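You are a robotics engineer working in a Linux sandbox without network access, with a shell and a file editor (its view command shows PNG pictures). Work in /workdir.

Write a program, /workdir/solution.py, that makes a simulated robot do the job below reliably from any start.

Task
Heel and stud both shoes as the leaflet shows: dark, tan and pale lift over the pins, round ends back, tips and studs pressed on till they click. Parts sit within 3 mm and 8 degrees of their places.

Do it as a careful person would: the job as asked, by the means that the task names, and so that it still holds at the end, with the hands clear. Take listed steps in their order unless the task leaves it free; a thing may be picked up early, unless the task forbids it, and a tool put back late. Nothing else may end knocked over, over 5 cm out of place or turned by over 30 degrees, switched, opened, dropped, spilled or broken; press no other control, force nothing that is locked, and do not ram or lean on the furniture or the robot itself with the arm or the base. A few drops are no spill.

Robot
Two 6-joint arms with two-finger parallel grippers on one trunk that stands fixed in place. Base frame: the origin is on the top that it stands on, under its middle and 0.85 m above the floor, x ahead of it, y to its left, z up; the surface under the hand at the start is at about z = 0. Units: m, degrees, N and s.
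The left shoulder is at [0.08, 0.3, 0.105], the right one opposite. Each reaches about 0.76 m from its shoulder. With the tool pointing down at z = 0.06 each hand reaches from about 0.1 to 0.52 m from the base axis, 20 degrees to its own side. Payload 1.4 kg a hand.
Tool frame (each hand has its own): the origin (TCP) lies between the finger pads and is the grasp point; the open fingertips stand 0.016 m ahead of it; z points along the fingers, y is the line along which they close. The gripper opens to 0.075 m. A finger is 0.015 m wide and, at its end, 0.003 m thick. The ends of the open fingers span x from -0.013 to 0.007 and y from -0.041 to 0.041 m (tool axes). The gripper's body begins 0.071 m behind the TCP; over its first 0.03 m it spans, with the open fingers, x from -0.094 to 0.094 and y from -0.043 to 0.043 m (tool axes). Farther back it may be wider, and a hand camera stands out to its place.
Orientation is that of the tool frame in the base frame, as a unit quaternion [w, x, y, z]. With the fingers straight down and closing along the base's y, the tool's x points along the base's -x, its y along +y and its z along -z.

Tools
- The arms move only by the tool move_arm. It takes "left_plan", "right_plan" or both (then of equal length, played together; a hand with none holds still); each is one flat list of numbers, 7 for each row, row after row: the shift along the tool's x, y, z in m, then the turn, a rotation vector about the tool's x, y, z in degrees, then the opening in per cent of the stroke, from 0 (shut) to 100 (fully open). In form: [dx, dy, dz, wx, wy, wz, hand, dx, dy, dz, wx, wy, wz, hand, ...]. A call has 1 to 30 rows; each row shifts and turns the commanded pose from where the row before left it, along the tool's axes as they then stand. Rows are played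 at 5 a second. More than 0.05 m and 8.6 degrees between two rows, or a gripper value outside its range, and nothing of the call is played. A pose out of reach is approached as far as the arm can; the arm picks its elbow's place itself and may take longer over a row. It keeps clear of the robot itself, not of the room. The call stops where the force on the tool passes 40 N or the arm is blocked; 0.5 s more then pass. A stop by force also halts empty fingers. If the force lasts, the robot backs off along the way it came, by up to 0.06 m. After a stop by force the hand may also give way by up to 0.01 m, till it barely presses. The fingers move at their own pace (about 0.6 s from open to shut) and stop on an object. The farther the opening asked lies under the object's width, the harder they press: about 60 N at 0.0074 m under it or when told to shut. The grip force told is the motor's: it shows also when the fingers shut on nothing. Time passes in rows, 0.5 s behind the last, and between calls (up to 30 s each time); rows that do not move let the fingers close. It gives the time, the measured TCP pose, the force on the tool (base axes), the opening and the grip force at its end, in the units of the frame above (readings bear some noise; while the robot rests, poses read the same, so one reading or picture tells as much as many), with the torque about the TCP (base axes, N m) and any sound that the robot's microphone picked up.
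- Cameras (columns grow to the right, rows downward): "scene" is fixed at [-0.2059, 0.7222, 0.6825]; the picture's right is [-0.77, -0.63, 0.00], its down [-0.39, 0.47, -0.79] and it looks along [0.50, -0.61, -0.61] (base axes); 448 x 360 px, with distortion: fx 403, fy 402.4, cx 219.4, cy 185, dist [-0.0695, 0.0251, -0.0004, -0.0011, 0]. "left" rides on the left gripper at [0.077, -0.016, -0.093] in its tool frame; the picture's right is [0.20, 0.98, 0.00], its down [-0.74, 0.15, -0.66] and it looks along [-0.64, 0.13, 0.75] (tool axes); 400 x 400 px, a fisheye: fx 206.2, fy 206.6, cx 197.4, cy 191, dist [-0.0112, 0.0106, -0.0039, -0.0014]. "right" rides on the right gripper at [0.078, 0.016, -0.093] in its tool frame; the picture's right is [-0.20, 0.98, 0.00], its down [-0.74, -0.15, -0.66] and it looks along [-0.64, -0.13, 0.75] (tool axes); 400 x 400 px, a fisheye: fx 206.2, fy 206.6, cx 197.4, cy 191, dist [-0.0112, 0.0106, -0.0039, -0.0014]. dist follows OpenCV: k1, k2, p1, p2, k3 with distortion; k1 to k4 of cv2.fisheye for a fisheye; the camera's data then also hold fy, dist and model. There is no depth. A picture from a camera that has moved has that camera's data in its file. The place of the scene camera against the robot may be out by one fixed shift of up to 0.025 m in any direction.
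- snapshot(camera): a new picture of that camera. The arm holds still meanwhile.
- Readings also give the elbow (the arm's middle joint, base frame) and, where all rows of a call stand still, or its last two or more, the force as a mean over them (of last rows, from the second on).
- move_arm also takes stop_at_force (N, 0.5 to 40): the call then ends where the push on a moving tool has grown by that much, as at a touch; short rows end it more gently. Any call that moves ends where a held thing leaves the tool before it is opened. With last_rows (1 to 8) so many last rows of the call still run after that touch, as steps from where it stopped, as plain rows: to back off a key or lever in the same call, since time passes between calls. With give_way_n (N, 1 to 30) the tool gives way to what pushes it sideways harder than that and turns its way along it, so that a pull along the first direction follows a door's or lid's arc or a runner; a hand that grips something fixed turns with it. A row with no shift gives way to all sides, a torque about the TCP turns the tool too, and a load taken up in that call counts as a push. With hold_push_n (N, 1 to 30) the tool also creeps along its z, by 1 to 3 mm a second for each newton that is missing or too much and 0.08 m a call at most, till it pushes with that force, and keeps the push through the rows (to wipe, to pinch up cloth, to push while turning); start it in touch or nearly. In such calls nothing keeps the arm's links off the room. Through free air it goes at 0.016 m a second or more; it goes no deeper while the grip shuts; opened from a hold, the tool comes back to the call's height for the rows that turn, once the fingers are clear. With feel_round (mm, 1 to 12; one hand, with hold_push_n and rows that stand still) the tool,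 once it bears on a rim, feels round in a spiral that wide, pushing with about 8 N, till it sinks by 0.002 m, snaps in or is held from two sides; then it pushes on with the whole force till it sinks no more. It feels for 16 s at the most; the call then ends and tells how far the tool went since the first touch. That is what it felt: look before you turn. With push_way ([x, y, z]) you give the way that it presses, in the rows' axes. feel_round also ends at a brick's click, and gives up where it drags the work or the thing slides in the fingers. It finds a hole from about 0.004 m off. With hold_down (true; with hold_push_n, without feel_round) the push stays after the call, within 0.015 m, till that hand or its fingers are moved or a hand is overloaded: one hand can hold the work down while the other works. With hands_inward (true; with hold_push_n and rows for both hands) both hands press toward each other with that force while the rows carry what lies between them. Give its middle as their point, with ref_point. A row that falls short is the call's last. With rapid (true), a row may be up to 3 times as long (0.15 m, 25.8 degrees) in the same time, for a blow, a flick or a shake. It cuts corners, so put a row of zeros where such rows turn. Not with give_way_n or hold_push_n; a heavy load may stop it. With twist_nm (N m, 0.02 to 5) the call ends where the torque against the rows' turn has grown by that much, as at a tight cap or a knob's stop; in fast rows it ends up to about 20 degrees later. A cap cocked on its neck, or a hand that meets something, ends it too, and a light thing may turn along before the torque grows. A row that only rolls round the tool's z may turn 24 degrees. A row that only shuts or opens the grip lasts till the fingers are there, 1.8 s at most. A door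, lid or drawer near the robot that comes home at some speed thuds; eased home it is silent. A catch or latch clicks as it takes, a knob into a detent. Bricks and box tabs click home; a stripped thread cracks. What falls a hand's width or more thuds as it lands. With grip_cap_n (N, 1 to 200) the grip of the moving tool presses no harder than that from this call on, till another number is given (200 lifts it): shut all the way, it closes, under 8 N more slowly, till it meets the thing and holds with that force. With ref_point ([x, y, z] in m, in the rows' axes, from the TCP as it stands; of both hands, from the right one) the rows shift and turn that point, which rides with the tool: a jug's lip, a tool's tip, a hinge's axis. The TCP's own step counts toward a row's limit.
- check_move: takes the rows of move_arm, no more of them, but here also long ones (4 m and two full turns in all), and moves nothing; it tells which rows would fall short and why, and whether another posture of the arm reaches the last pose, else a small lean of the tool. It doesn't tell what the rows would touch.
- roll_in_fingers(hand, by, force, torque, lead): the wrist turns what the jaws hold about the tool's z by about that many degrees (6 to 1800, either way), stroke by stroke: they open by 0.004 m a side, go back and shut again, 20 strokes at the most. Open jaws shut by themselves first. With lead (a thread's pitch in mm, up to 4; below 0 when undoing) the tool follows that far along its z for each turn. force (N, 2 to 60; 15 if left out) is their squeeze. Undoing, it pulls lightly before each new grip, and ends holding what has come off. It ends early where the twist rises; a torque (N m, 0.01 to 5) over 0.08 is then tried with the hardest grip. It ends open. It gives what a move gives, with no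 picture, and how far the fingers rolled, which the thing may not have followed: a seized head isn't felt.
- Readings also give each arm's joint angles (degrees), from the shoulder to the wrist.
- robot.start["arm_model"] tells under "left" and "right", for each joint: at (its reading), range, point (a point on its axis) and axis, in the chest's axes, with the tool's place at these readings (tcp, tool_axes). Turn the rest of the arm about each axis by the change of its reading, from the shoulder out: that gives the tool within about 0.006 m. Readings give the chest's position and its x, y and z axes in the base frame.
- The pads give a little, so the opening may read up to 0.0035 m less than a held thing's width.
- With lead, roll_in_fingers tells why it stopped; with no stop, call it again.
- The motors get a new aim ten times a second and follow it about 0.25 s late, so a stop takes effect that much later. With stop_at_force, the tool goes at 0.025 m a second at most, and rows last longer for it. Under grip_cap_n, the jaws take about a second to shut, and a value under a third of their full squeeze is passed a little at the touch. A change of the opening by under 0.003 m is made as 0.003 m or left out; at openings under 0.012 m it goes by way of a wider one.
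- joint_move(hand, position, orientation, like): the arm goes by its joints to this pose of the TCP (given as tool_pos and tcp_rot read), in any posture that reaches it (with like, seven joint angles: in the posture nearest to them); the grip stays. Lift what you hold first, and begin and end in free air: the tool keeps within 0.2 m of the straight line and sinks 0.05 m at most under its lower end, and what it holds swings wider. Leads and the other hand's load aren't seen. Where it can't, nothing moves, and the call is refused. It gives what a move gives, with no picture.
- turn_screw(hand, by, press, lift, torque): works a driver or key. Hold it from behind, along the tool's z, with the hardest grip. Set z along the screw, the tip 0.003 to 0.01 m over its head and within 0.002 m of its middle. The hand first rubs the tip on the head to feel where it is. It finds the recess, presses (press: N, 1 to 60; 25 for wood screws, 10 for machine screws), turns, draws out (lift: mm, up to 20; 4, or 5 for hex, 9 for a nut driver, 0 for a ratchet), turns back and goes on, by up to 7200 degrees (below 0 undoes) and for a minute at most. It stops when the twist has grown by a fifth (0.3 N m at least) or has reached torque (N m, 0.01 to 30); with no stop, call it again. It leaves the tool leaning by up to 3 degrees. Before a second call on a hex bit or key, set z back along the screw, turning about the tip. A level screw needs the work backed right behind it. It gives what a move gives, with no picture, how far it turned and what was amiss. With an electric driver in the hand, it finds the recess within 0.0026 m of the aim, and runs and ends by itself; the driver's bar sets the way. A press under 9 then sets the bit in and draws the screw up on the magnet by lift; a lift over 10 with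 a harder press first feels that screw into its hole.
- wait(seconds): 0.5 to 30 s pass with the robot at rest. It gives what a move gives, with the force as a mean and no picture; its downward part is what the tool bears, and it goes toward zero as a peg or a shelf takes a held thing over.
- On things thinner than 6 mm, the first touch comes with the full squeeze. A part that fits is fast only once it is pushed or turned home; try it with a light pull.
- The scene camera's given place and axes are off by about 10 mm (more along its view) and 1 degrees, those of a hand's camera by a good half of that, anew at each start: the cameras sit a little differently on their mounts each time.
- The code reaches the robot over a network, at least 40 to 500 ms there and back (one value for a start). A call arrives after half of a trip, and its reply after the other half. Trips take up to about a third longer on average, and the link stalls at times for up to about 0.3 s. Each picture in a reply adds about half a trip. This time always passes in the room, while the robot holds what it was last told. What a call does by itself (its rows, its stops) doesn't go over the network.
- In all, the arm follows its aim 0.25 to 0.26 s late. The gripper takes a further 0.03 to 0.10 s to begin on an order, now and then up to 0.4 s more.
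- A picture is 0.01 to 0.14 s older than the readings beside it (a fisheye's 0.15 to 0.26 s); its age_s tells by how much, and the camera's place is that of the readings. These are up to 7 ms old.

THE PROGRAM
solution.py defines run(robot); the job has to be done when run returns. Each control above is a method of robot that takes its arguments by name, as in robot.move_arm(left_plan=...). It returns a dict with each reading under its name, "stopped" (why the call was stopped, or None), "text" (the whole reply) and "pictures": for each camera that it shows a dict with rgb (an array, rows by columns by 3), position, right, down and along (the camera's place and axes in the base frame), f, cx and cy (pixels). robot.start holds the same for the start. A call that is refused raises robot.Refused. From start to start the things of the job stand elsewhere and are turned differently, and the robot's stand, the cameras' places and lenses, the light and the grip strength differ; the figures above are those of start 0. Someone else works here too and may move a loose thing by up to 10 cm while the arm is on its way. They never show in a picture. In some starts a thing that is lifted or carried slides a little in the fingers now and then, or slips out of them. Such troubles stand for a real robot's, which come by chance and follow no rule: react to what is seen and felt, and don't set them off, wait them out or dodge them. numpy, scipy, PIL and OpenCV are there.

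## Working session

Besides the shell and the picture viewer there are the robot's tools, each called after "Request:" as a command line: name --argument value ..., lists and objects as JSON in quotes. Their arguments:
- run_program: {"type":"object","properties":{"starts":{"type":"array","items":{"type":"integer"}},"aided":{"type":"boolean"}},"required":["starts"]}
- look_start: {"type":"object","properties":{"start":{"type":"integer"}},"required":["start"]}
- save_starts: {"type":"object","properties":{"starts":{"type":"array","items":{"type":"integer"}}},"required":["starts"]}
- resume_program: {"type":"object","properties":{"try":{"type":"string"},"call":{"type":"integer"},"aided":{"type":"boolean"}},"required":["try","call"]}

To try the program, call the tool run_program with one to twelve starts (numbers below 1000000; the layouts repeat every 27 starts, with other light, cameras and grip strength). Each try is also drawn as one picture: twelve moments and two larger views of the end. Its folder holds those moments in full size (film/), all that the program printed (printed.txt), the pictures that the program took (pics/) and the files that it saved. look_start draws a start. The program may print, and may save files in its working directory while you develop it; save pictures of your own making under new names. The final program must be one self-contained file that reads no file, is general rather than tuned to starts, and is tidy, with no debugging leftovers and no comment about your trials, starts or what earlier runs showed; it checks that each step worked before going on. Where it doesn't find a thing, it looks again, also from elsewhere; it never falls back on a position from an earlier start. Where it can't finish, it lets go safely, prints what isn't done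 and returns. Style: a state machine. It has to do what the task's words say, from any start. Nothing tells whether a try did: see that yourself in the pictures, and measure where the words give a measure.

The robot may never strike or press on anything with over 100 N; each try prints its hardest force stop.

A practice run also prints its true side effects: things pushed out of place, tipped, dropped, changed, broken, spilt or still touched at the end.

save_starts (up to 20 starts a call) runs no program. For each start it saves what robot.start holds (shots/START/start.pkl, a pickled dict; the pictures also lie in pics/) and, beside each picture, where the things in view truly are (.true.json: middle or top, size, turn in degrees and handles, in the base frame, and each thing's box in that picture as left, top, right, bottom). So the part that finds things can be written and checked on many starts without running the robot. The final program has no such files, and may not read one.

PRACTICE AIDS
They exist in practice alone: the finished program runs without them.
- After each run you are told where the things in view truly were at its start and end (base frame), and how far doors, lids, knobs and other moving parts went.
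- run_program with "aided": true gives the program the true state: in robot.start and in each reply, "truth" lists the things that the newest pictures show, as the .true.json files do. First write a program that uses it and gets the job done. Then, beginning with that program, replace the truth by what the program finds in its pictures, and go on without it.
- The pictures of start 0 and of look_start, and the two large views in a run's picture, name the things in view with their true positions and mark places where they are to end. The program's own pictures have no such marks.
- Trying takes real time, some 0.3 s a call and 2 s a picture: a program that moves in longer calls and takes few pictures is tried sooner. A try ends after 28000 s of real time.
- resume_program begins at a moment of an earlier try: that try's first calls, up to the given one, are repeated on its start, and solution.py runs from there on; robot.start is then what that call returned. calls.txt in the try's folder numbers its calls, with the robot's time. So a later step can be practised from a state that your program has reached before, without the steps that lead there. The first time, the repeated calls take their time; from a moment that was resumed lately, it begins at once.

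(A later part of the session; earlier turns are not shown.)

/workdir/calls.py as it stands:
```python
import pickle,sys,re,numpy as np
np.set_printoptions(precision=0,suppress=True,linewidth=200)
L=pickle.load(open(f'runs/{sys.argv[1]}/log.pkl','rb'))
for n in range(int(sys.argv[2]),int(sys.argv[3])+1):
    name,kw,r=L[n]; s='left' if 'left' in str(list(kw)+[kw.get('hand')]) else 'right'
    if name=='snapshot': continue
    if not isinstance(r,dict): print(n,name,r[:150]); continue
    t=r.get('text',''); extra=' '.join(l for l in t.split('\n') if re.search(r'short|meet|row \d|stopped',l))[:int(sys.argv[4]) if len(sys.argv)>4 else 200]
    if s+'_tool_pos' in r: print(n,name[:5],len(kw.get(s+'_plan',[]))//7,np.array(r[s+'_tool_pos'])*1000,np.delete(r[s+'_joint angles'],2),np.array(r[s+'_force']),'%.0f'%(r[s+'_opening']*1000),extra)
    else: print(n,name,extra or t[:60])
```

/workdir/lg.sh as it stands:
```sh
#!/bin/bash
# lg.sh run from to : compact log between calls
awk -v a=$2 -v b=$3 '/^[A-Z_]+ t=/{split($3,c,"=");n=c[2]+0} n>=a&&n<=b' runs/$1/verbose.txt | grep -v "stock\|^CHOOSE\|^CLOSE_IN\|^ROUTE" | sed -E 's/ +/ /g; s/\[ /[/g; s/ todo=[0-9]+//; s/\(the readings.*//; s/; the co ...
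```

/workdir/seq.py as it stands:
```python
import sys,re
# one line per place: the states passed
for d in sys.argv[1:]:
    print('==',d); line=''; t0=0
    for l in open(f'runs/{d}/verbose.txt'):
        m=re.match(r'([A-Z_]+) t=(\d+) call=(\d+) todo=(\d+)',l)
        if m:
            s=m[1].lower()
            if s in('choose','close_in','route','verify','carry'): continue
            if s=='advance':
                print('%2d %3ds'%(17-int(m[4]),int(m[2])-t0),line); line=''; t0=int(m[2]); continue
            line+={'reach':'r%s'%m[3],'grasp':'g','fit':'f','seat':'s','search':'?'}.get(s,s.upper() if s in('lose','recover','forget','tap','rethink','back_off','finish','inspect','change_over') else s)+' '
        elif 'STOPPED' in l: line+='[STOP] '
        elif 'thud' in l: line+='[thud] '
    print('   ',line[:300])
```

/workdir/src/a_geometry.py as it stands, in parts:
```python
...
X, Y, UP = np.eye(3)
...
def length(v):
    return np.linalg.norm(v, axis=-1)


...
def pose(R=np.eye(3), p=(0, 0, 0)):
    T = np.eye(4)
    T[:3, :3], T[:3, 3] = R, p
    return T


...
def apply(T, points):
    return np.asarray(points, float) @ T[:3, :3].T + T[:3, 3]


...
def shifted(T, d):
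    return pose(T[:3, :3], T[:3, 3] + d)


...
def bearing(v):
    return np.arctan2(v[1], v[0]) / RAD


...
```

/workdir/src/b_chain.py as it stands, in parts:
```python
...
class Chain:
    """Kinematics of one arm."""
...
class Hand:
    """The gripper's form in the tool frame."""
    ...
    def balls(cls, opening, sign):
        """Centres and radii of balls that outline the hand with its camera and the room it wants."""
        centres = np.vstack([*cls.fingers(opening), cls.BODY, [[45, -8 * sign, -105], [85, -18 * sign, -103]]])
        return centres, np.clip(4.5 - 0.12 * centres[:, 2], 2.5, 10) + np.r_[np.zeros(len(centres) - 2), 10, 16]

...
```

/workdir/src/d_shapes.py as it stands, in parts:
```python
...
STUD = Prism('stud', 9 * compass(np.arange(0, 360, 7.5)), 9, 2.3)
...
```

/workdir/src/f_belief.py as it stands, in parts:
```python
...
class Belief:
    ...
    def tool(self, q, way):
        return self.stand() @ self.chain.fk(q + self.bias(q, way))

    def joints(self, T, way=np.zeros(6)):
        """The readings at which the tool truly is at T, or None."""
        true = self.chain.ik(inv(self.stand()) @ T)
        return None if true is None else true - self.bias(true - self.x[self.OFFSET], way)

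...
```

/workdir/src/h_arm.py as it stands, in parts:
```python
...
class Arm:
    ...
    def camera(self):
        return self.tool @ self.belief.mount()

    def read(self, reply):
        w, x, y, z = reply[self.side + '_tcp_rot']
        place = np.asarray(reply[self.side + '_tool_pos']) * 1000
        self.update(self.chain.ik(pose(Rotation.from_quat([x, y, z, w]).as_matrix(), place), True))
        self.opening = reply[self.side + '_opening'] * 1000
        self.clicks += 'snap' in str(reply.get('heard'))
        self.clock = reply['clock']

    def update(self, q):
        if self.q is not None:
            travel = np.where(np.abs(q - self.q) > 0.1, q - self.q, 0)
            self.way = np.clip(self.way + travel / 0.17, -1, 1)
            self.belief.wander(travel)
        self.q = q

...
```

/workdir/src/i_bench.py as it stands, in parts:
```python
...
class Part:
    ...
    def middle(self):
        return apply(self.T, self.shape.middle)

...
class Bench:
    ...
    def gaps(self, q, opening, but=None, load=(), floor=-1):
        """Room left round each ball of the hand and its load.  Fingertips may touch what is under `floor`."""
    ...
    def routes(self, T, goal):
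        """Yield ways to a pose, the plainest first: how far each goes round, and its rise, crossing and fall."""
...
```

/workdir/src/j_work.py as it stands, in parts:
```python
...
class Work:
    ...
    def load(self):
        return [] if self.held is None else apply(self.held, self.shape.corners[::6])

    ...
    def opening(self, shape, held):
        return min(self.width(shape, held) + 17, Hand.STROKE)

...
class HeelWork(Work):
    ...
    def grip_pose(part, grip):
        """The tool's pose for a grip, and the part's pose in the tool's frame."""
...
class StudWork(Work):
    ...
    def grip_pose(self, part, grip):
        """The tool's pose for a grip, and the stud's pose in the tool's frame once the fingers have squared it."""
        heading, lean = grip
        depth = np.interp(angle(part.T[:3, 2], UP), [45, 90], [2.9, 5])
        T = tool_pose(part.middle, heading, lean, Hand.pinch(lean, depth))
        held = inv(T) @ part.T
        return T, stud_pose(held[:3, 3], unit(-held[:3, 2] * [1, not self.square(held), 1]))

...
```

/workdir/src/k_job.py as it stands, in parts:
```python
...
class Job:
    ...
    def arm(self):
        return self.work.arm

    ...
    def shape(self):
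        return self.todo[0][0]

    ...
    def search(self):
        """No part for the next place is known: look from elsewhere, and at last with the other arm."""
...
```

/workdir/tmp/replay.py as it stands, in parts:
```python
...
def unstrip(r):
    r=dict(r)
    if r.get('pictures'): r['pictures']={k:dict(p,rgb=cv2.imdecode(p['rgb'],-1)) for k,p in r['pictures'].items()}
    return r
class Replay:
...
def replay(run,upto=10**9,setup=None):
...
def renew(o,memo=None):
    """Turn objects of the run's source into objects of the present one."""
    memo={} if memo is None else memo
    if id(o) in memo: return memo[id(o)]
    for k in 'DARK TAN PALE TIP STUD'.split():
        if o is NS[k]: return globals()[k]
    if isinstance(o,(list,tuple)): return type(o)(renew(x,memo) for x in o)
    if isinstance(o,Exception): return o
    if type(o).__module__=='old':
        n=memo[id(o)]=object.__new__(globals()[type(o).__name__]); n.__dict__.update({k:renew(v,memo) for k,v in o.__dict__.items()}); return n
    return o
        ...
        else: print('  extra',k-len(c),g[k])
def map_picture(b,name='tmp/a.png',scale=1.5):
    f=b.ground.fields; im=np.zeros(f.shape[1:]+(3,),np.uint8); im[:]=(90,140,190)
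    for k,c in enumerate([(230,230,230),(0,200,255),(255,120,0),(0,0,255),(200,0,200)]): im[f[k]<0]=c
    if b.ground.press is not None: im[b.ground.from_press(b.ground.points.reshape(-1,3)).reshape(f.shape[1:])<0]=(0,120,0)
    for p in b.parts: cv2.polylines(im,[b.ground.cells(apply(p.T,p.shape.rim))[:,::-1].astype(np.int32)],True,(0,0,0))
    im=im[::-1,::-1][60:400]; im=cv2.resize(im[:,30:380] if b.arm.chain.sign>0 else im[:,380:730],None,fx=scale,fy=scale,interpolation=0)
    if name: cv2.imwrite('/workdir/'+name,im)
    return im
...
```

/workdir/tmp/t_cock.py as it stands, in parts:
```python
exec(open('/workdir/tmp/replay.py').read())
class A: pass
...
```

```bash
cd /workdir && ./lg.sh 031_start83 676 716 220 | head -70; python3 calls.py 031_start83 688 702 200
```

```text
VERIFY t=908 call=680
 jack True 0.76/48/h2/s0.2 #681
 in_place True o36 #681 | err [1.1 0.6 -0.4] tilt 0/0
ADVANCE t=908 call=681
REACH t=908 call=681
 plan stud [308.4 -409.5 7.5] 121:89/5
 locate True o27 #685 [309.7 -409.6 9.3] off [-1.3 0.2 52.2] | err [5.9 -1.4 -2.6] tilt 58/161
RETHINK t=915 call=685
REACH t=915 call=685
 plan stud [309.7 -409.6 9.3] 14:89/-23
 locate True o35 #689 [309.8 -409.1 8.8] off [0.7 -0.2 57.7] | err [6.2 4.3 1.5] tilt 142/161
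RETHINK t=921 call=689
REACH t=921 call=689
 plan stud [577.4 -216.6 9.4] 130:492/-7
 locate False o0 #695 [577.4 -216.6 9.4] off [6.8 -13.1 65.7] | err [286.9 -7.2 -10.3] tilt 42/90
FORGET t=930 call=695
REACH t=930 call=695
 plan stud [309.8 -409.1 8.8] 121:87/-15
 RAISE no clear way
RECOVER t=930 call=696
REACH t=937 call=698
 plan stud [309.8 -409.1 8.8] 126:87/5
 RAISE no clear way
RECOVER t=937 call=699
SEARCH t=942 call=700
 RAISE no clear way
RECOVER t=942 call=700
REACH t=947 call=701
 plan stud [309.8 -409.1 8.8] 139:279/35
 RAISE no clear way
RECOVER t=947 call=702
SEARCH t=957 call=704
 RAISE no clear way
RECOVER t=957 call=704
SEARCH t=963 call=705
 RAISE no clear way
RECOVER t=963 call=705
REACH t=969 call=706
 plan stud [309.8 -409.1 8.8] 142:87/-30
 RAISE no clear way
RECOVER t=969 call=707
SEARCH t=974 call=708
 RAISE no clear way
RECOVER t=974 call=708
SEARCH t=979 call=709
 RAISE no clear way
RECOVER t=979 call=709
REACH t=983 call=710
 plan stud [309.8 -409.1 8.8] 151:87/5
 RAISE no clear way
RECOVER t=983 call=711
SEARCH t=989 call=712
 RAISE no clear way
RECOVER t=989 call=712
SEARCH t=994 call=713
 RAISE no clear way
RECOVER t=994 call=713
REACH t=997 call=714
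 plan stud [309.8 -409.1 8.8] 159:99/-15
 RAISE no clear way
RECOVER t=997 call=715
SEARCH t=1002 call=716
 RAISE no clear way
RECOVER t=1002 call=716
688 joint 0 [ 316. -412.   85.] [  0.  -2. 124.  56. 116. -84.] [-3.  1.  1.] 35 
690 check_move every row is in reach
691 move_ 11 [ 588. -232.   95.] [  15.   55.   34.   83.  100. -110.] [-14.  -7.  -3.] 35 
692 joint 0 [ 591. -230.   95.] [  15.   56.   32.   83.  101. -110.] [-14.  -6.  -1.] 34 
693 wait 0 [ 592. -230.   95.] [  15.   56.   32.   83.  101. -110.] [-12.  -6.  -1.] 34 
696 check_move every row is in reach
697 joint 0 [ 592. -230.   95.] [  15.   56.   32.   83.  101. -110.] [-12.  -7.  -1.] 34 
698 wait 0 [ 592. -230.   95.] [  15.   56.   32.   83.  101. -110.] [-12.  -7.  -1.] 34 
699 check_move every row is in reach
700 joint 0 [ 592. -230.   95.] [  15.   56.   32.   83.  101. -110.] [-12.  -5.  -0.] 34 
701 joint 0 [ 592. -229.   95.] [  15.   56.   32.   83.  101. -110.] [-12.  -6.  -1.] 34 
702 check_move every row is in reach
```

```bash
cd /workdir && python3 calls.py 031_start85 504 524 300; python3 - <<'P'
import pickle
L=pickle.load(open('runs/031_start85/log.pkl','rb'))
for n in (507,508,509): print(n,L[n][0],L[n][2]['text'][:500],'\n')
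P
grep -n "stock" runs/031_start83/verbose.txt | sed -n '28,60p' | cut -c1-260
```

```text
504 move_ 1 [ 253. -305.   18.] [  7. -32. 154.  31. 104.  19.] [0. 0. 0.] 17 
505 move_ 5 [ 252. -305.   47.] [  7. -34. 148.  39. 104.  19.] [ 0. -1. -2.] 17 
507 check_move every row is in reach
508 move_ 19 [ 254. -306.   50.] [  8. -30. 145.  41. 104.  12.] [-2. -0. -3.] 17 right hand out of reach, approached as far as the arm can: row 3 (row 3: the arm would meet the robot's body; short by 0.005 m and 6.0 degrees)
509 joint 0 [ 254. -306.   50.] [  8. -30. 145.  41. 104.  12.] [-1. -0. -0.] 17 
510 joint 0 [ 254. -306.   50.] [  8. -30. 145.  41. 104.  12.] [ 1. -0. -0.] 17 
512 check_move right hand would fall short: row 1, 2, 3, 4 (row 1: the arm would meet the robot's body; short by 0.035 m and 38.0 degrees; another posture of the arm reaches the last pose)
513 move_ 17 [ 254. -306.   50.] [  8. -30. 145.  41. 104.  12.] [0. 0. 0.] 17 right hand out of reach, approached as far as the arm can: row 1 (row 1: the arm would meet the robot's body; short by 0.003 m and 4.0 degrees)
514 joint 0 [ 254. -306.   50.] [  8. -30. 145.  41. 104.  12.] [ 0. -1. -1.] 17 
515 joint 0 [ 254. -306.   50.] [  8. -30. 145.  41. 104.  12.] [-0. -1. -0.] 17 
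517 check_move right hand would fall short: row 1, 2, 3, 4 (row 1: the arm would meet the robot's body; short by 0.034 m and 37.0 degrees; another posture of the arm reaches the last pose)
518 move_ 17 [ 254. -306.   50.] [  7. -30. 145.  41. 104.  12.] [0. 0. 0.] 17 right hand out of reach, approached as far as the arm can: row 1 (row 1: the arm would meet the robot's body; short by 0.003 m and 4.0 degrees)
519 joint 0 [ 254. -306.   50.] [  7. -30. 145.  41. 104.  12.] [-0.  1. -1.] 17 
520 joint 0 [ 254. -306.   50.] [  7. -30. 145.  41. 104.  12.] [-0. -0.  0.] 17 
522 check_move right hand would fall short: row 1, 2, 3, 4 (row 1: the arm would meet the robot's body; short by 0.035 m and 38.0 degrees; another posture of the arm reaches the last pose)
523 move_ 17 [ 254. -306.   50.] [  7. -30. 145.  41. 104.  12.] [ 1. -0. -0.] 17 right hand out of reach, approached as far as the arm can: row 1 (row 1: the arm would meet the robot's body; short by 0.002 m and 4.0 degrees)
524 joint 0 [ 254. -306.   50.] [  7. -30. 145.  41. 104.  12.] [ 0. -1. -0.] 17 
507 check_move every row is in reach 

508 move_arm clock: 766.5
left_tool_pos: [0.2975, 0.3168, 0.1481]
left_tcp_rot: [0.112, 0.008, 0.994, -0.009]
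left_force: [-0.7, -0.3, 0.0]
left_moment: [-0.03, -0.01, 0.06]
left_opening: 0.0746
left_grasp_force: 0.0
left_joint angles: [-4.6, -9.4, 0.0, 107.1, 69.5, 87.8, -5.3]
left_elbow: [0.0368, 0.2978, 0.365]
right_tool_pos: [0.2535, -0.3061, 0.0499]
right_tcp_rot: [0.221, 0.06, 0.97, -0.084]
right_force: [-1.9, -0.2, -2.9]
right_moment: [-0.01, -0.06, -0.08]
right_opening: 0.0172
right_grasp_force: 52.6 

509 joint_move clock: 767.4
left_tool_pos: [0.2975, 0.3168, 0.1481]
left_tcp_rot: [0.112, 0.008, 0.994, -0.009]
left_force: [0.0, -0.7, 0.3]
left_moment: [0.02, 0.02, -0.01]
left_opening: 0.0746
left_grasp_force: 0.1
left_joint angles: [-4.6, -9.4, 0.0, 107.1, 69.5, 87.8, -5.3]
left_elbow: [0.0368, 0.2978, 0.365]
right_tool_pos: [0.2537, -0.3063, 0.0495]
right_tcp_rot: [0.221, 0.062, 0.97, -0.084]
right_force: [-0.9, -0.1, -0.4]
right_moment: [0.01, -0.02, 0.01]
right_opening: 0.0172
right_grasp_force: 53.5
ri 

542:   stock #586 st(396,-356|180)x3 st(305,-414|158)x3 st(507,-313|90)x3 st(482,-245|42)x2 st(294,-207|90)x3 st(81,-385|0)x1 st(574,-291|42)x1 st(484,-218|42)x1
550:   stock #592 st(398,-354|180)x3 st(307,-410|160)x3 st(507,-313|90)x3 st(482,-245|42)x2 st(81,-385|0)x1 st(574,-291|42)x1 st(484,-218|42)x1
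569:   stock #617 st(307,-410|160)x2 st(507,-313|90)x3 st(482,-245|42)x1 st(81,-385|0)x1 st(574,-291|42)x2 st(408,-330|90)x3 st(484,-298|42)x1 st(577,-217|42)x1
585:   stock #636 st(308,-409|158)x3 st(507,-313|90)x3 st(81,-385|0)x1 st(574,-291|42)x2 st(484,-298|42)x1 st(577,-217|42)x2 st(405,-336|42)x3 st(316,-443|42)x1
591:   stock #640 st(308,-409|158)x3 st(510,-303|42)x3 st(81,-385|0)x1 st(574,-291|42)x2 st(577,-217|42)x2 st(316,-443|42)x1 st(396,-337|42)x3 st(591,-469|42)x1 st(482,-283|0)x1
633:   stock #685 st(310,-409|42)x3 st(510,-303|42)x3 st(81,-385|0)x1 st(574,-291|42)x2 st(577,-217|42)x2 st(591,-469|42)x1 st(482,-283|0)x1
639:   stock #689 st(510,-303|42)x3 st(81,-385|0)x1 st(574,-291|42)x2 st(577,-217|42)x2 st(591,-469|42)x1 st(482,-283|0)x1 st(310,-410|58)x3
645:   stock #695 st(510,-303|42)x2 st(81,-385|0)x1 st(574,-291|42)x1 st(577,-217|42)x1 st(591,-469|42)x1 st(310,-409|142)x3 st(524,-295|0)x1 st(755,-24|0)x1
```

View /workdir/runs/031_start83/film.png

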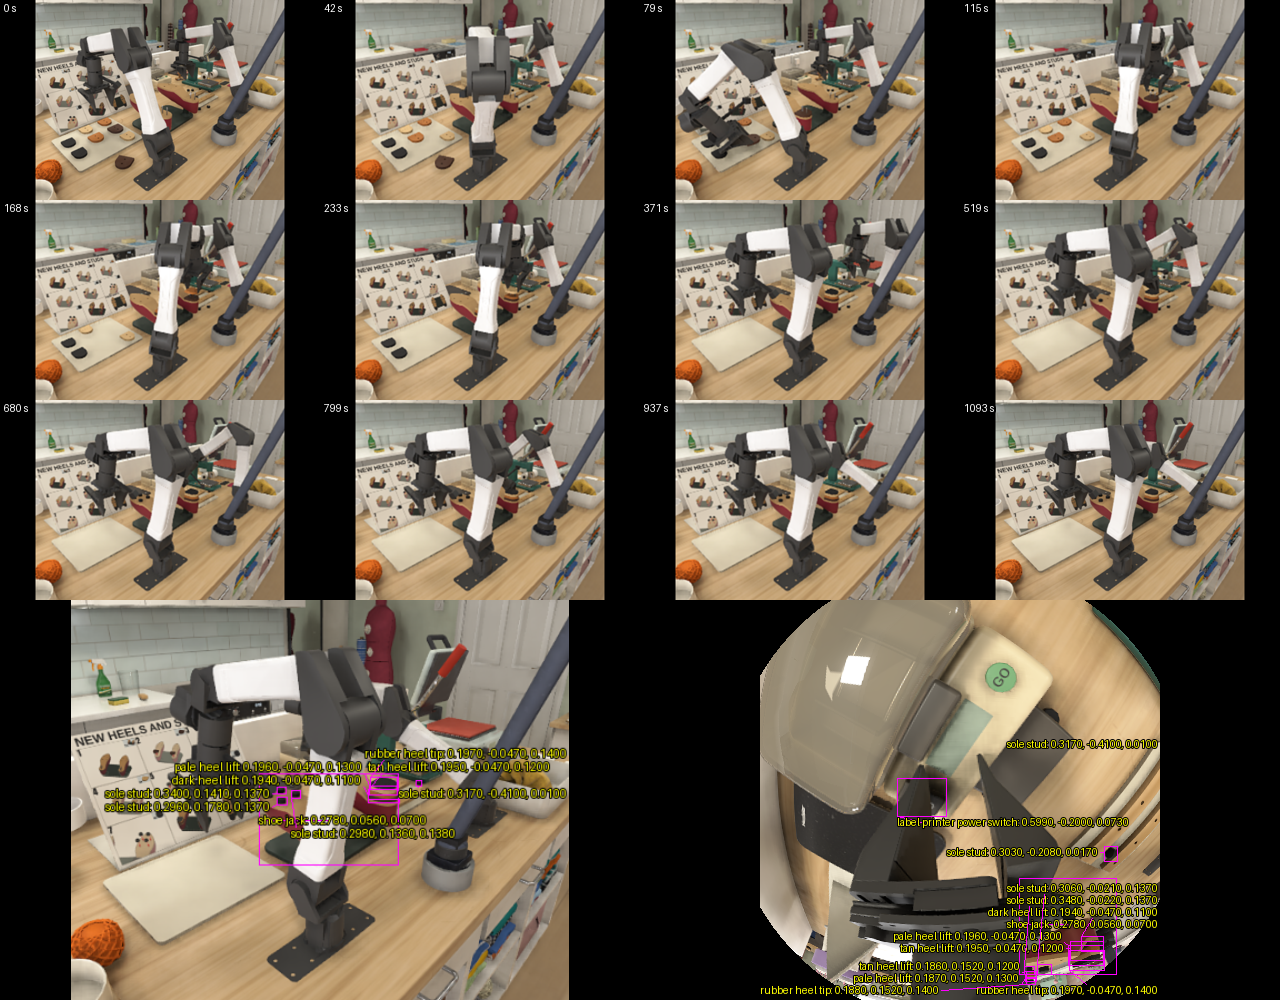

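```bash
cd /workdir && ./lg.sh 031_start83 578 592 220 | head -20; cat > tmp/t_83.py <<'P'
exec(open('/workdir/tmp/replay.py').read())
ims=[]
for n in (689,696):
    job=replay('031_start83',n); b=job.bench
    ims.append(map_picture(b,None,1.3))
    print([(p.middle.round(),p.seen,p.plain,p.failures) for p in b.parts])
L=pickle.load(open('runs/031_start83/log.pkl','rb'))
pic=lambda n: cv2.imdecode(L[n][2]['pictures']['right']['rgb'],-1)[:,:,::-1]
h=ims[0].shape[0]
cv2.imwrite('tmp/a.png',np.vstack([np.hstack([cv2.resize(i,(600,580)) for i in ims]),np.hstack([pic(586),pic(636),pic(640)])]))
P
python3 tmp/t_83.py
```

```text
VERIFY t=774 call=581
 jack True 1.00/43/h3/s0.6 #582
 in_place True o36 #582 | err [1.2 0.8 -0.4] tilt 0/0
ADVANCE t=774 call=582
REACH t=774 call=582
 plan stud [292.1 -206.8 17. ] 39:1/5
 locate True o31 #586 [293.8 -207.3 17.1] off [-2.2 0.6 53.8] | err [3.2 2.4 0. ] tilt 90/90
 locate False o14 #588 [293.8 -207.3 17.1] off [-2.1 -0.2 16.4] | err [3.2 2.4 0. ] tilt 90/90
FORGET t=783 call=588
REACH t=783 call=588
 plan stud [396.1 -355.6 4.5] 87:90/-30
 locate True o36 #592 [397.7 -354.4 4.7] off [-2.6 -1. 53.8] | err [6. 3. 0.1] tilt 180/180
 locate True o36 #594 [397.8 -354.3 6. ] off [-2.3 -0.6 15.3] | err [6.1 3.1 1.3] tilt 180/180
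 settle 6.0 -> 4.6 board 30
 locate True o36 #596 [398. -354.2 4.6] off [-1.4 -0.7 1.8] | err [6.3 3.3 -0. ] tilt 180/180
 locate True o36 #598 [398. -354. 4.7] off [-1.2 -0.5 1.7] | err [6.3 3.5 0. ] tilt 180/180
 locate True o36 #600 [398.2 -353.9 4.7] off [-1.1 -0.5 1.5] | err [6.4 3.6 0.1] tilt 180/180
 locate True o36 #602 [398.3 -353.6 4.7] off [-1. -0.2 1.3] | err [6.5 3.8 0.1] tilt 180/180
[(array([ 510., -303.,    9.]), 3, np.False_, 0.0), (array([  81., -385.,   11.]), 1, np.False_, 0.0), (array([ 574., -291.,    9.]), 2, np.False_, 0.0), (array([ 577., -217.,    9.]), 2, np.True_, 0.0), (array([ 591., -469.,    9.]), 1, np.False_, 0.0), (array([ 482., -283.,   11.]), 1, np.False_, 0.0), (array([ 310., -409.,    9.]), 3, np.True_, 1.4)]
[(array([ 510., -303.,    9.]), 2, np.False_, 0.0), (array([  81., -385.,   11.]), 1, np.False_, 0.0), (array([ 574., -291.,    9.]), 1, np.False_, 0.0), (array([ 591., -469.,    9.]), 1, np.False_, 0.0), (array([ 310., -409.,    9.]), 3, np.True_, 1.4), (array([ 524., -295.,   11.]), 1, np.False_, 0), (array([755., -24.,  11.]), 1, np.False_, 0)]
```

View /workdir/tmp/a.png

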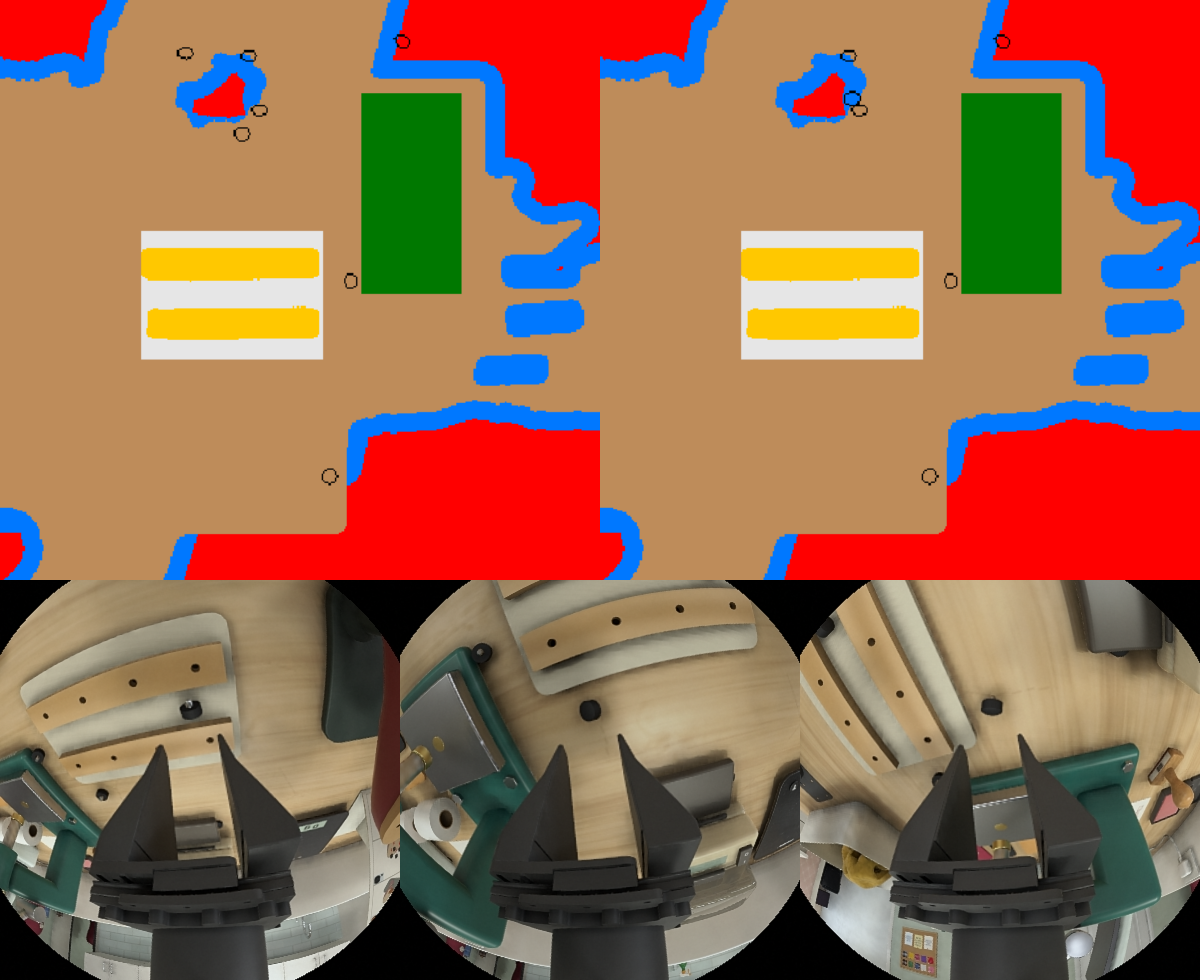

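```bash
cd /workdir && for r in runs/031_* runs/030_*; do case $r in *031_start83|*031_start85) continue;; esac; awk -v r=${r#runs/} '/^[A-Z_]+ t=/{s=$1" "$3" "$4; p=""} /plan |ways /{p=$0} /RAISE (no clear|fell short|out of)/{print r, s, $2,$3, substr(p,1,70)}' $r/verbose.txt; done | sed -E 's/ +/ /g' | head -60
```

```text
031_start100 REACH call=125 todo=13 no clear plan tan lift [235.9 474.3 11.7] 188:0/27
031_start100 REACH call=127 todo=13 no clear plan tan lift [235.9 474.3 11.7] 194:165/-31
031_start100 REACH call=129 todo=13 no clear plan tan lift [235.9 474.3 11.7] 213:0/27
031_start100 REACH call=131 todo=13 no clear plan tan lift [235.9 474.3 11.7] 219:165/-31
031_start104 CLOSE_IN call=348 todo=7 fell short 
031_start104 REACH call=351 todo=7 fell short plan stud [ 159.9 -408.7 11.5] 15:258/35
031_start104 REACH call=355 todo=7 fell short plan stud [ 253.6 -268. 18.8] 3:402/35
031_start82 REACH call=377 todo=5 no clear plan stud [ 409. -393. 9.4] 7:48/-7
031_start82 CLOSE_IN call=408 todo=5 fell short 
031_start84 REACH call=298 todo=8 fell short plan stud [ 259.9 -196.3 19.5] 0:390/35
031_start84 REACH call=429 todo=5 fell short plan stud [ 220.4 -137.8 11.5] 0:414/35
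031_start91 REACH call=467 todo=4 no clear plan stud [ 188.7 -443.9 10.7] 13:80/-7
031_start91 REACH call=469 todo=4 no clear plan stud [ 164. -168.4 11.2] 3:90/35
031_start91 REACH call=471 todo=4 no clear plan stud [ 188.7 -443.9 10.7] 20:56/-15
031_start91 REACH call=610 todo=2 no clear plan stud [ 185.3 -453.2 9.2] 48:265/-30
031_start93 REACH call=417 todo=7 no clear plan stud [ 178.3 -154.8 11.5] 1:390/35
031_start95 CLOSE_IN call=544 todo=3 fell short 
031_start95 REACH call=780 todo=2 no clear plan stud [ 379.3 -198.2 7.3] 14:258/-7
031_start95 REACH call=782 todo=2 no clear plan stud [ 168.3 -397.4 9. ] 114:283/20
031_start95 REACH call=784 todo=2 no clear plan stud [ 379.3 -198.2 7.3] 32:258/-15
031_start95 REACH call=786 todo=2 no clear plan stud [ 168.3 -397.4 9. ] 126:247/20
031_start95 REACH call=788 todo=2 no clear plan stud [ 168.3 -397.4 9. ] 143:223/5
031_start99 CLOSE_IN call=659 todo=1 fell short 
031_start99 REACH call=662 todo=1 no clear plan stud [ 157.5 -152.1 5. ] 110:390/35
030_start54 TURN call=707 todo=1 fell short ways ['45:[ 249. -390.1 18.8] t90', '48:[ 359.1 -381.9 18.8] t
030_start59 REACH call=315 todo=8 fell short plan stud [ 270.4 -230. 19.5] 0:378/35
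030_start59 CLOSE_IN call=591 todo=2 fell short 
030_start8 CLOSE_IN call=425 todo=6 fell short 
```

```bash
cd /workdir && python3 seq.py 031_start87 031_start91 031_start100 031_start89 031_start99 031_start84 031_start82 031_start93 031_start95 031_start104 | awk '/^==/{print;next} {t=$2+0; if (t>115 && $0 !~ /CHANGE_OVER/ || t>170) print}' | cut -c1-330
```

```text
== 031_start87
15 184s r586 g turn r611 g turn r630 g turn r649 g turn r668 g f s TAP 
16 174s r710 RETHINK r723 RETHINK r727 g turn r752 g turn r777 g turn r800 g f s 
== 031_start91
14 131s r502 RETHINK r506 g turn r529 g turn r550 RETHINK r565 RETHINK r569 g f s TAP 
16 166s ? ? ? ? ? r688 g turn r713 g turn r738 g turn r757 g f s TAP 
== 031_start100
== 031_start89
16 126s r602 BACK_OFF r611 g turn r637 g turn r658 g f s TAP 
== 031_start99
 3 140s r85 g turn [STOP] RECOVER LOSE INSPECT survey r125 g turn r144 g f miss f s 
16 208s r655 RECOVER r662 RECOVER r665 g turn r686 g turn r711 g turn r730 g turn r751 g f s TAP 
== 031_start84
12 131s r389 g [STOP] RECOVER LOSE INSPECT survey r429 RECOVER r433 g f s 
14 257s r501 g turn r520 RETHINK r524 g turn r545 RETHINK r549 g turn r569 BACK_OFF r584 g turn r609 g turn r628 g f s TAP 
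15 121s r671 g turn r696 g turn r715 g f s TAP 
== 031_start82
== 031_start93
== 031_start95
14 327s r516 RETHINK r520 g turn r539 RECOVER r549 g turn [STOP] RECOVER LOSE INSPECT survey r593 g turn r612 g turn r631 g f miss f miss calibrate f miss f miss turn r702 g f s 
15 191s r732 g turn r757 g turn r776 RETHINK r780 RECOVER r782 RECOVER r784 RECOVER r786 RECOVER r788 RECOVER ? r793 g turn r814 g f s TAP 
16 136s r853 g turn r874 g turn r899 RETHINK r906 g turn r925 g f s 
== 031_start104
14 283s r476 g turn r501 g turn r520 g f miss f miss calibrate f miss f miss turn r595 g f s TAP 
16 136s r681 g turn r700 g turn r722 g f s TAP 
```

```bash
cd /workdir && for a in "84 298 303" "84 429 432" "104 348 358" "82 408 412" "95 544 548" "99 659 662"; do set -- $a; echo "-- $a"; python3 calls.py 031_start$1 $2 $3 170 | grep -v "every row\|^[0-9]* joint\|wait" | sed 's/right hand out of reach, approached as far as the arm can//'; done
cat > tmp/snap.py <<'P'
# snap.py run call.. : pickles the job's state (renewed) at the given calls, just before the next robot call
exec(open('/workdir/tmp/replay.py').read())
import copy
run=sys.argv[1]; want=sorted(map(int,sys.argv[2:]))
def plainify(o,memo):
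    if id(o) in memo: return memo[id(o)]
    for k in 'DARK TAN PALE TIP STUD'.split():
        if o is NS[k]: return ('@shape',k)
    if isinstance(o,Replay): return None
    if isinstance(o,dict): return {k:plainify(v,memo) for k,v in o.items()}
    if isinstance(o,(list,tuple)): return type(o)(plainify(x,memo) for x in o)
    if type(o).__module__=='old':
        if type(o).__name__=='View': return None
        n=memo[id(o)]={'@class':type(o).__name__}; n.update({k:plainify(v,memo) for k,v in o.__dict__.items()}); return n
    return o
old=Replay.__getattr__
def ga(s,name):
    f=old(s,name)
    def call(**kw):
        if s.n in want: pickle.dump(plainify(NS['JOB'],{}),open(f'/workdir/tmp/snap_{run}_{s.n}.pkl','wb'))
        return f(**kw)
    return call
Replay.__getattr__=ga
replay(run,want[-1])
P
cat >> tmp/replay.py <<'P'
def snap(run,n):
    """Job state saved by tmp/snap.py, as objects of the present source."""
    memo={}
    def back(o):
        if id(o) in memo: return memo[id(o)]
        if isinstance(o,tuple) and len(o)==2 and isinstance(o[0],str) and o[0]=='@shape': return globals()[o[1]]
        if isinstance(o,dict) and '@class' in o:
            x=memo[id(o)]=object.__new__(globals()[o['@class']]); x.__dict__.update({k:back(v) for k,v in o.items() if k!='@class'}); return x
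        if isinstance(o,dict): return {k:back(v) for k,v in o.items()}
        if isinstance(o,(list,tuple)): return type(o)(back(x) for x in o)
        return o
    return back(pickle.load(open(f'/workdir/tmp/snap_{run}_{n}.pkl','rb')))
P
(python3 tmp/snap.py 031_start100 126; python3 tmp/snap.py 031_start91 468 470 611; python3 tmp/snap.py 031_start85 507;  python3 tmp/snap.py 031_start82 378) > tmp/s1.txt 2>&1 &
(python3 tmp/snap.py 031_start95 781 783; python3 tmp/snap.py 031_start83 689 696; python3 tmp/snap.py 031_start93 418) > tmp/s2.txt 2>&1; wait; cat tmp/s1.txt tmp/s2.txt; ls -la tmp/snap_*
```

```text
-- 84 298 303
300 move_ 19 [ 261. -270.   93.] [ -3. -37. 140.  46.  70. -23.] [ 2. -4.  3.] 35 : row 15 (row 15: the arm would meet the robot's body; short by 0.025 m and 0.0 degrees)
-- 84 429 432
431 move_ 21 [ 236. -221.   83.] [ 10. -36. 142.  48.  65. -34.] [ 4. -4.  2.] 35 : row 16 (row 16: the arm would meet the robot's body; short by 0.011 m and 0.0 degrees)
-- 104 348 358
349 move_ 5 [ 250. -266.   58.] [ 17. -40. 150.  39. 103.  16.] [ 2. -0.  2.] 35 : row 4 (row 4: the arm would meet the robot's body; short by 0.01 m and 1.0 degrees)
353 move_ 28 [ 250. -269.   58.] [ 16. -40. 150.  39. 102.  15.] [-1.  2. -3.] 35 : row 1 (row 1: the arm would meet the robot's body; short by 0.026 m and 1.0 degrees)
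356 check_move right hand would fall short: row 1, 2, 3, 4, 5 (row 1: the arm would meet the robot's body; short by 0.008 m and 18.0 degrees; another posture of the arm reaches the last
357 move_ 16 [ 250. -269.   58.] [ 16. -40. 150.  39. 102.  15.] [-0.  0.  0.] 35 : row 1 (row 1: the arm would meet the robot's body; short by 0.023 m and 1.0 degrees)
-- 82 408 412
409 move_ 5 [ 179. -176.   50.] [ 57. -44. 152.  44. 110.  37.] [0. 0. 4.] 34 
411 move_ 6 [ 175. -173.   33.] [ 58. -44. 156.  40. 110.  37.] [ 2. -1.  1.] 34 
-- 95 544 548
545 move_ 5 [ 144. -193.   34.] [ 92.  -4. 142.  62. 111. -42.] [-1. -0.  3.] 35 
547 move_ 6 [ 144. -193.   29.] [ 92.  -4. 143.  61. 111. -42.] [-1.  0.  2.] 35 : row 3 (row 3: the arm would meet the robot's body; short by 0.004 m and 0.0 degrees)
-- 99 659 662
660 move_ 5 [ 158. -154.   54.] [ 96. -18. 145.  60. 116. -78.] [ 1. -1.  2.] 36 : row 2 (row 2: the arm would meet the robot's body; short by 0.008 m and 0.0 degrees)
-rw-r--r-- 1 agent agent 41257435 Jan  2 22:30 tmp/snap_031_start100_126.pkl
-rw-r--r-- 1 agent agent 41624679 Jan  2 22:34 tmp/snap_031_start82_378.pkl
-rw-r--r-- 1 agent agent 41624349 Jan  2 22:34 tmp/snap_031_start83_689.pkl
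-rw-r--r-- 1 agent agent 41675462 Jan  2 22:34 tmp/snap_031_start83_696.pkl
-rw-r--r-- 1 agent agent 41677315 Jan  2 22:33 tmp/snap_031_start85_507.pkl
-rw-r--r-- 1 agent agent 41573557 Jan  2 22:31 tmp/snap_031_start91_468.pkl
-rw-r--r-- 1 agent agent 41573584 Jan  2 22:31 tmp/snap_031_start91_470.pkl
-rw-r--r-- 1 agent agent 41522635 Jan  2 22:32 tmp/snap_031_start91_611.pkl
-rw-r--r-- 1 agent agent 41778939 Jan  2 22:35 tmp/snap_031_start93_418.pkl
-rw-r--r-- 1 agent agent 41575818 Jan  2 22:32 tmp/snap_031_start95_781.pkl
-rw-r--r-- 1 agent agent 41575845 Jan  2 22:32 tmp/snap_031_start95_783.pkl
```

```bash
cd /workdir && cat > tmp/t_guard.py <<'P'
exec(open('/workdir/tmp/c.py').read())
import glob,re
np.set_printoptions(precision=0,suppress=True,linewidth=200)
for f in sorted(glob.glob('runs/03[01]_*/log.pkl')+glob.glob('runs/028_*/log.pkl')):
    L=pickle.load(open(f,'rb')); seen=[]
    for n,(name,kw,r) in enumerate(L):
        if name=='move_arm' and isinstance(r,dict) and "robot's body" in r['text']:
            s='left' if 'left_plan' in kw else 'right'; c=Chain(s); q=np.delete(r[s+'_joint angles'],2)
            w,x,y,z=r[s+'_tcp_rot']; T=pose(Rotation.from_quat([x,y,z,w]).as_matrix(),np.array(r[s+'_tool_pos'])*1000)
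            if any(np.abs(q-o).max()<4 for o in seen): continue
            seen.append(q); P=apply(T,[[-44,0,-80],c.camera[:3,3]])-c.base*[1,1,0]
            print(f.split('/')[1],n,s[0],q,'body r %.0f z %.0f  cam r %.0f z %.0f az %.0f'%(length(P[0,:2]),P[0,2],length(P[1,:2]),P[1,2],bearing(P[1])),re.search(r'short by [\d.]+ m',r['text']).group(0))
P
python3 tmp/t_guard.py
cat > tmp/t_noway.py <<'P'
exec(open('/workdir/tmp/replay.py').read())
np.set_printoptions(precision=0,suppress=True,linewidth=200)
def worst(b,q,op):
    g=b.gaps(q,op); k=g.argmin(); c,r=Hand.balls(op,b.arm.chain.sign)
    return '%.0f@%s'%(g[k], c[k] if k<len(c) else 'wrist knuckle motor forearm body camera bump bump bump'.split()[k-len(c)])
for run,n in [('031_start100',126),('031_start91',468),('031_start91',470),('031_start91',611),('031_start82',378),('031_start93',418),('031_start95',781),('031_start95',783),('031_start83',696)]:
    j=snap(run,n); w=j.work; b=j.bench; arm=j.arm
    T,held=w.grip_pose(w.part,j.grip); T=shifted(T,55*UP); op=max(arm.opening,w.opening(w.part.shape,held)); goal=arm.belief.joints(T)
    print(run,n,'from',arm.tool[:3,3],arm.q,worst(b,arm.q,op),'to',T[:3,3],goal,worst(b,goal,op))
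    R=[]
    for d,rise,across,fall in b.routes(T,goal):
        parts=[np.array([max(10-b.gaps(q,op).min(),0) for q in p]) for p in (rise,across,fall)]
        R.append((sum(p@p for p in parts)+d,max(p.max() for p in parts),d,[worst(b,p[l.argmax()],op) for p,l in zip((rise,across,fall),parts)]))
    for r in (min(R),min(R,key=lambda r:r[1])): print('    cost %.0f worst %.0f detour %.0f'%r[:3],*r[3])
P
python3 tmp/t_noway.py
```

```text
028_start18 353 l [  1.  -3. 133.  81.  75.  28.] body r 155 z 123  cam r 120 z 200 az -47 short by 0.009 m
028_start30 28 l [-64. -19. 132.  85.  72.  34.] body r 138 z 166  cam r 116 z 229 az 6 short by 0.004 m
028_start30 32 l [-72. -10. 130.  87.  70.  23.] body r 149 z 156  cam r 108 z 234 az 21 short by 0.007 m
028_start30 36 l [-69. -19. 130.  86.  73.  30.] body r 141 z 173  cam r 108 z 235 az 10 short by 0.012 m
028_start4 408 r [  1. -18. 142.  41.  93.   5.] body r 215 z 113  cam r 98 z 95 az 14 short by 0.006 m
028_start4 1035 r [ 46. -24. 129.  35.  93.  -2.] body r 268 z 218  cam r 166 z 150 az 49 short by 0.005 m
030_start54 712 r [-35. -34. 154.  28.  69. -29.] body r 198 z 119  cam r 102 z 57 az -44 short by 0.004 m
030_start59 317 r [-17. -35. 140.  48.  70. -28.] body r 192 z 176  cam r 89 z 123 az -27 short by 0.016 m
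030_start59 592 r [ 49. -35. 144.  48.  64. -37.] body r 185 z 159  cam r 91 z 104 az 35 short by 0.009 m
030_start8 428 r [ 27. -39. 150.  33.  95.   8.] body r 197 z 148  cam r 98 z 88 az 43 short by 0.004 m
031_start104 349 r [ 17. -40. 150.  39. 103.  16.] body r 185 z 148  cam r 93 z 91 az 37 short by 0.01 m
031_start82 413 r [ 58. -44. 156.  40. 110.  37.] body r 162 z 124  cam r 106 z 68 az 90 short by 0.003 m
031_start84 300 r [ -3. -37. 140.  46.  70. -23.] body r 195 z 184  cam r 91 z 125 az -7 short by 0.025 m
031_start84 431 r [ 10. -36. 142.  48.  65. -34.] body r 187 z 173  cam r 92 z 115 az -2 short by 0.011 m
031_start85 508 r [  8. -30. 145.  41. 104.  12.] body r 199 z 140  cam r 93 z 97 az 21 short by 0.005 m
031_start95 547 r [ 92.  -4. 143.  61. 111. -42.] body r 160 z 78  cam r 118 z 148 az 42 short by 0.004 m
031_start99 660 r [ 96. -18. 145.  60. 116. -78.] body r 157 z 106  cam r 181 z 173 az 47 short by 0.008 m
031_start100 126 from [290. 301. 144.] [ -7.  -4. 103.  77.  92.  43.] 54@[-98.  43. -62.] to [238. 475.  81.] [-49. -17. 130.  42.  76. -29.] -4@[-70.  64. -60.]
    cost 1558 worst 22 detour 33 -5@body 3@camera -12@[-98.   0. -62.]
    cost 2682 worst 22 detour 27 54@[-98.  43. -62.] -8@[-98.  43. -62.] -12@[-98.  43. -62.]
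031_start91 468 from [ 158. -168.   60.] [ 68. -44. 148.  49. 116.  47.] 8@body to [ 189. -442.   79.] [ -29.  -25.  135.   66.   99. -107.] 12@body
    cost 3783 worst 27 detour 30 -17@camera -11@camera 10@[  85.   18. -103.]
    cost 3783 worst 27 detour 30 -17@camera -11@camera 10@[  85.   18. -103.]
031_start91 470 from [ 158. -169.   60.] [ 67. -44. 148.  50. 116.  47.] 7@body to [ 164. -173.   80.] [ 33. -41. 142.  56.  62. -49.] 0@camera
    cost 3606 worst 27 detour 50 -17@camera -9@camera 0@camera
    cost 5455 worst 27 detour 52 -14@camera -17@camera 0@camera
031_start91 611 from [247. -34. 187.] [ 54.  -8. 100.  53.  90.   3.] 28@[  7. -19.  16.] to [ 185. -458.   77.] [-67.  17. 107.  81.  79.  28.] 4@forearm
    cost 14530 worst 48 detour 22 28@[  7. -19.  16.] -38@[  85.   18. -103.] -38@[  85.   18. -103.]
    cost 17828 worst 47 detour 40 28@[  7. -19.  16.] -37@forearm -27@[  85.   18. -103.]
031_start82 378 from [294. 113. 174.] [60. 22. 71. 49. 88.  2.] 21@[  7. -19.  16.] to [ 410. -392.   77.] [ -6.  30.  79.  75.  95. -51.] 0@[ -98.   43. -100.]
    cost 1530 worst 26 detour 27 21@[  7. -19.  16.] 5@[ 7. 19. 16.] -16@motor
    cost 1991 worst 26 detour 13 21@[  7. -19.  16.] -9@[ 7. 19. 16.] -16@motor
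031_start93 418 from [ 237. -202.   67.] [ 18. -36. 146.  38.  70. -34.] 5@camera to [ 175. -157.   80.] [ 59. -43. 145.  45. 106.  21.] 5@camera
    cost 686 worst 16 detour 0 5@camera -6@camera 5@camera
    cost 1333 worst 13 detour 45 5@camera -3@camera 5@camera
031_start95 781 from [ 391. -193.   72.] [18. 34. 75. 78. 91.  1.] -1@[ -46.  -43. -100.] to [ 379. -200.   75.] [  7.   8. 109.  60.  85. 110.] 0@motor
    cost 1927 worst 24 detour 20 -1@[ -46.  -43. -100.] -14@[ -98.  -43. -100.] 0@motor
    cost 2532 worst 24 detour 30 -14@[-98. -43. -62.] 12@motor 0@motor
031_start95 783 from [ 392. -193.   72.] [18. 34. 74. 78. 91.  1.] -1@[ -46.  -43. -100.] to [ 168. -395.   76.] [-38. -38. 140.  61. 105.  38.] 3@camera
    cost 2006 worst 26 detour 27 -16@[-98. -43. -62.] -1@motor 3@camera
    cost 2253 worst 18 detour 20 -1@[ -46.  -43. -100.] -8@[-98. -43. -62.] 3@camera
031_start83 696 from [ 583. -228.   88.] [  15.   55.   33.   83.  101. -110.] -4@[-35.  45. -60.] to [ 310. -407.   75.] [ -5.  -2. 121.  57. 108. -86.] -3@[  85.   18. -103.]
    cost 4920 worst 36 detour 20 -4@[-35.  45. -60.] -26@[  45.    8. -105.] -3@[  85.   18. -103.]
    cost 4920 worst 36 detour 20 -4@[-35.  45. -60.] -26@[  45.    8. -105.] -3@[  85.   18. -103.]
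```

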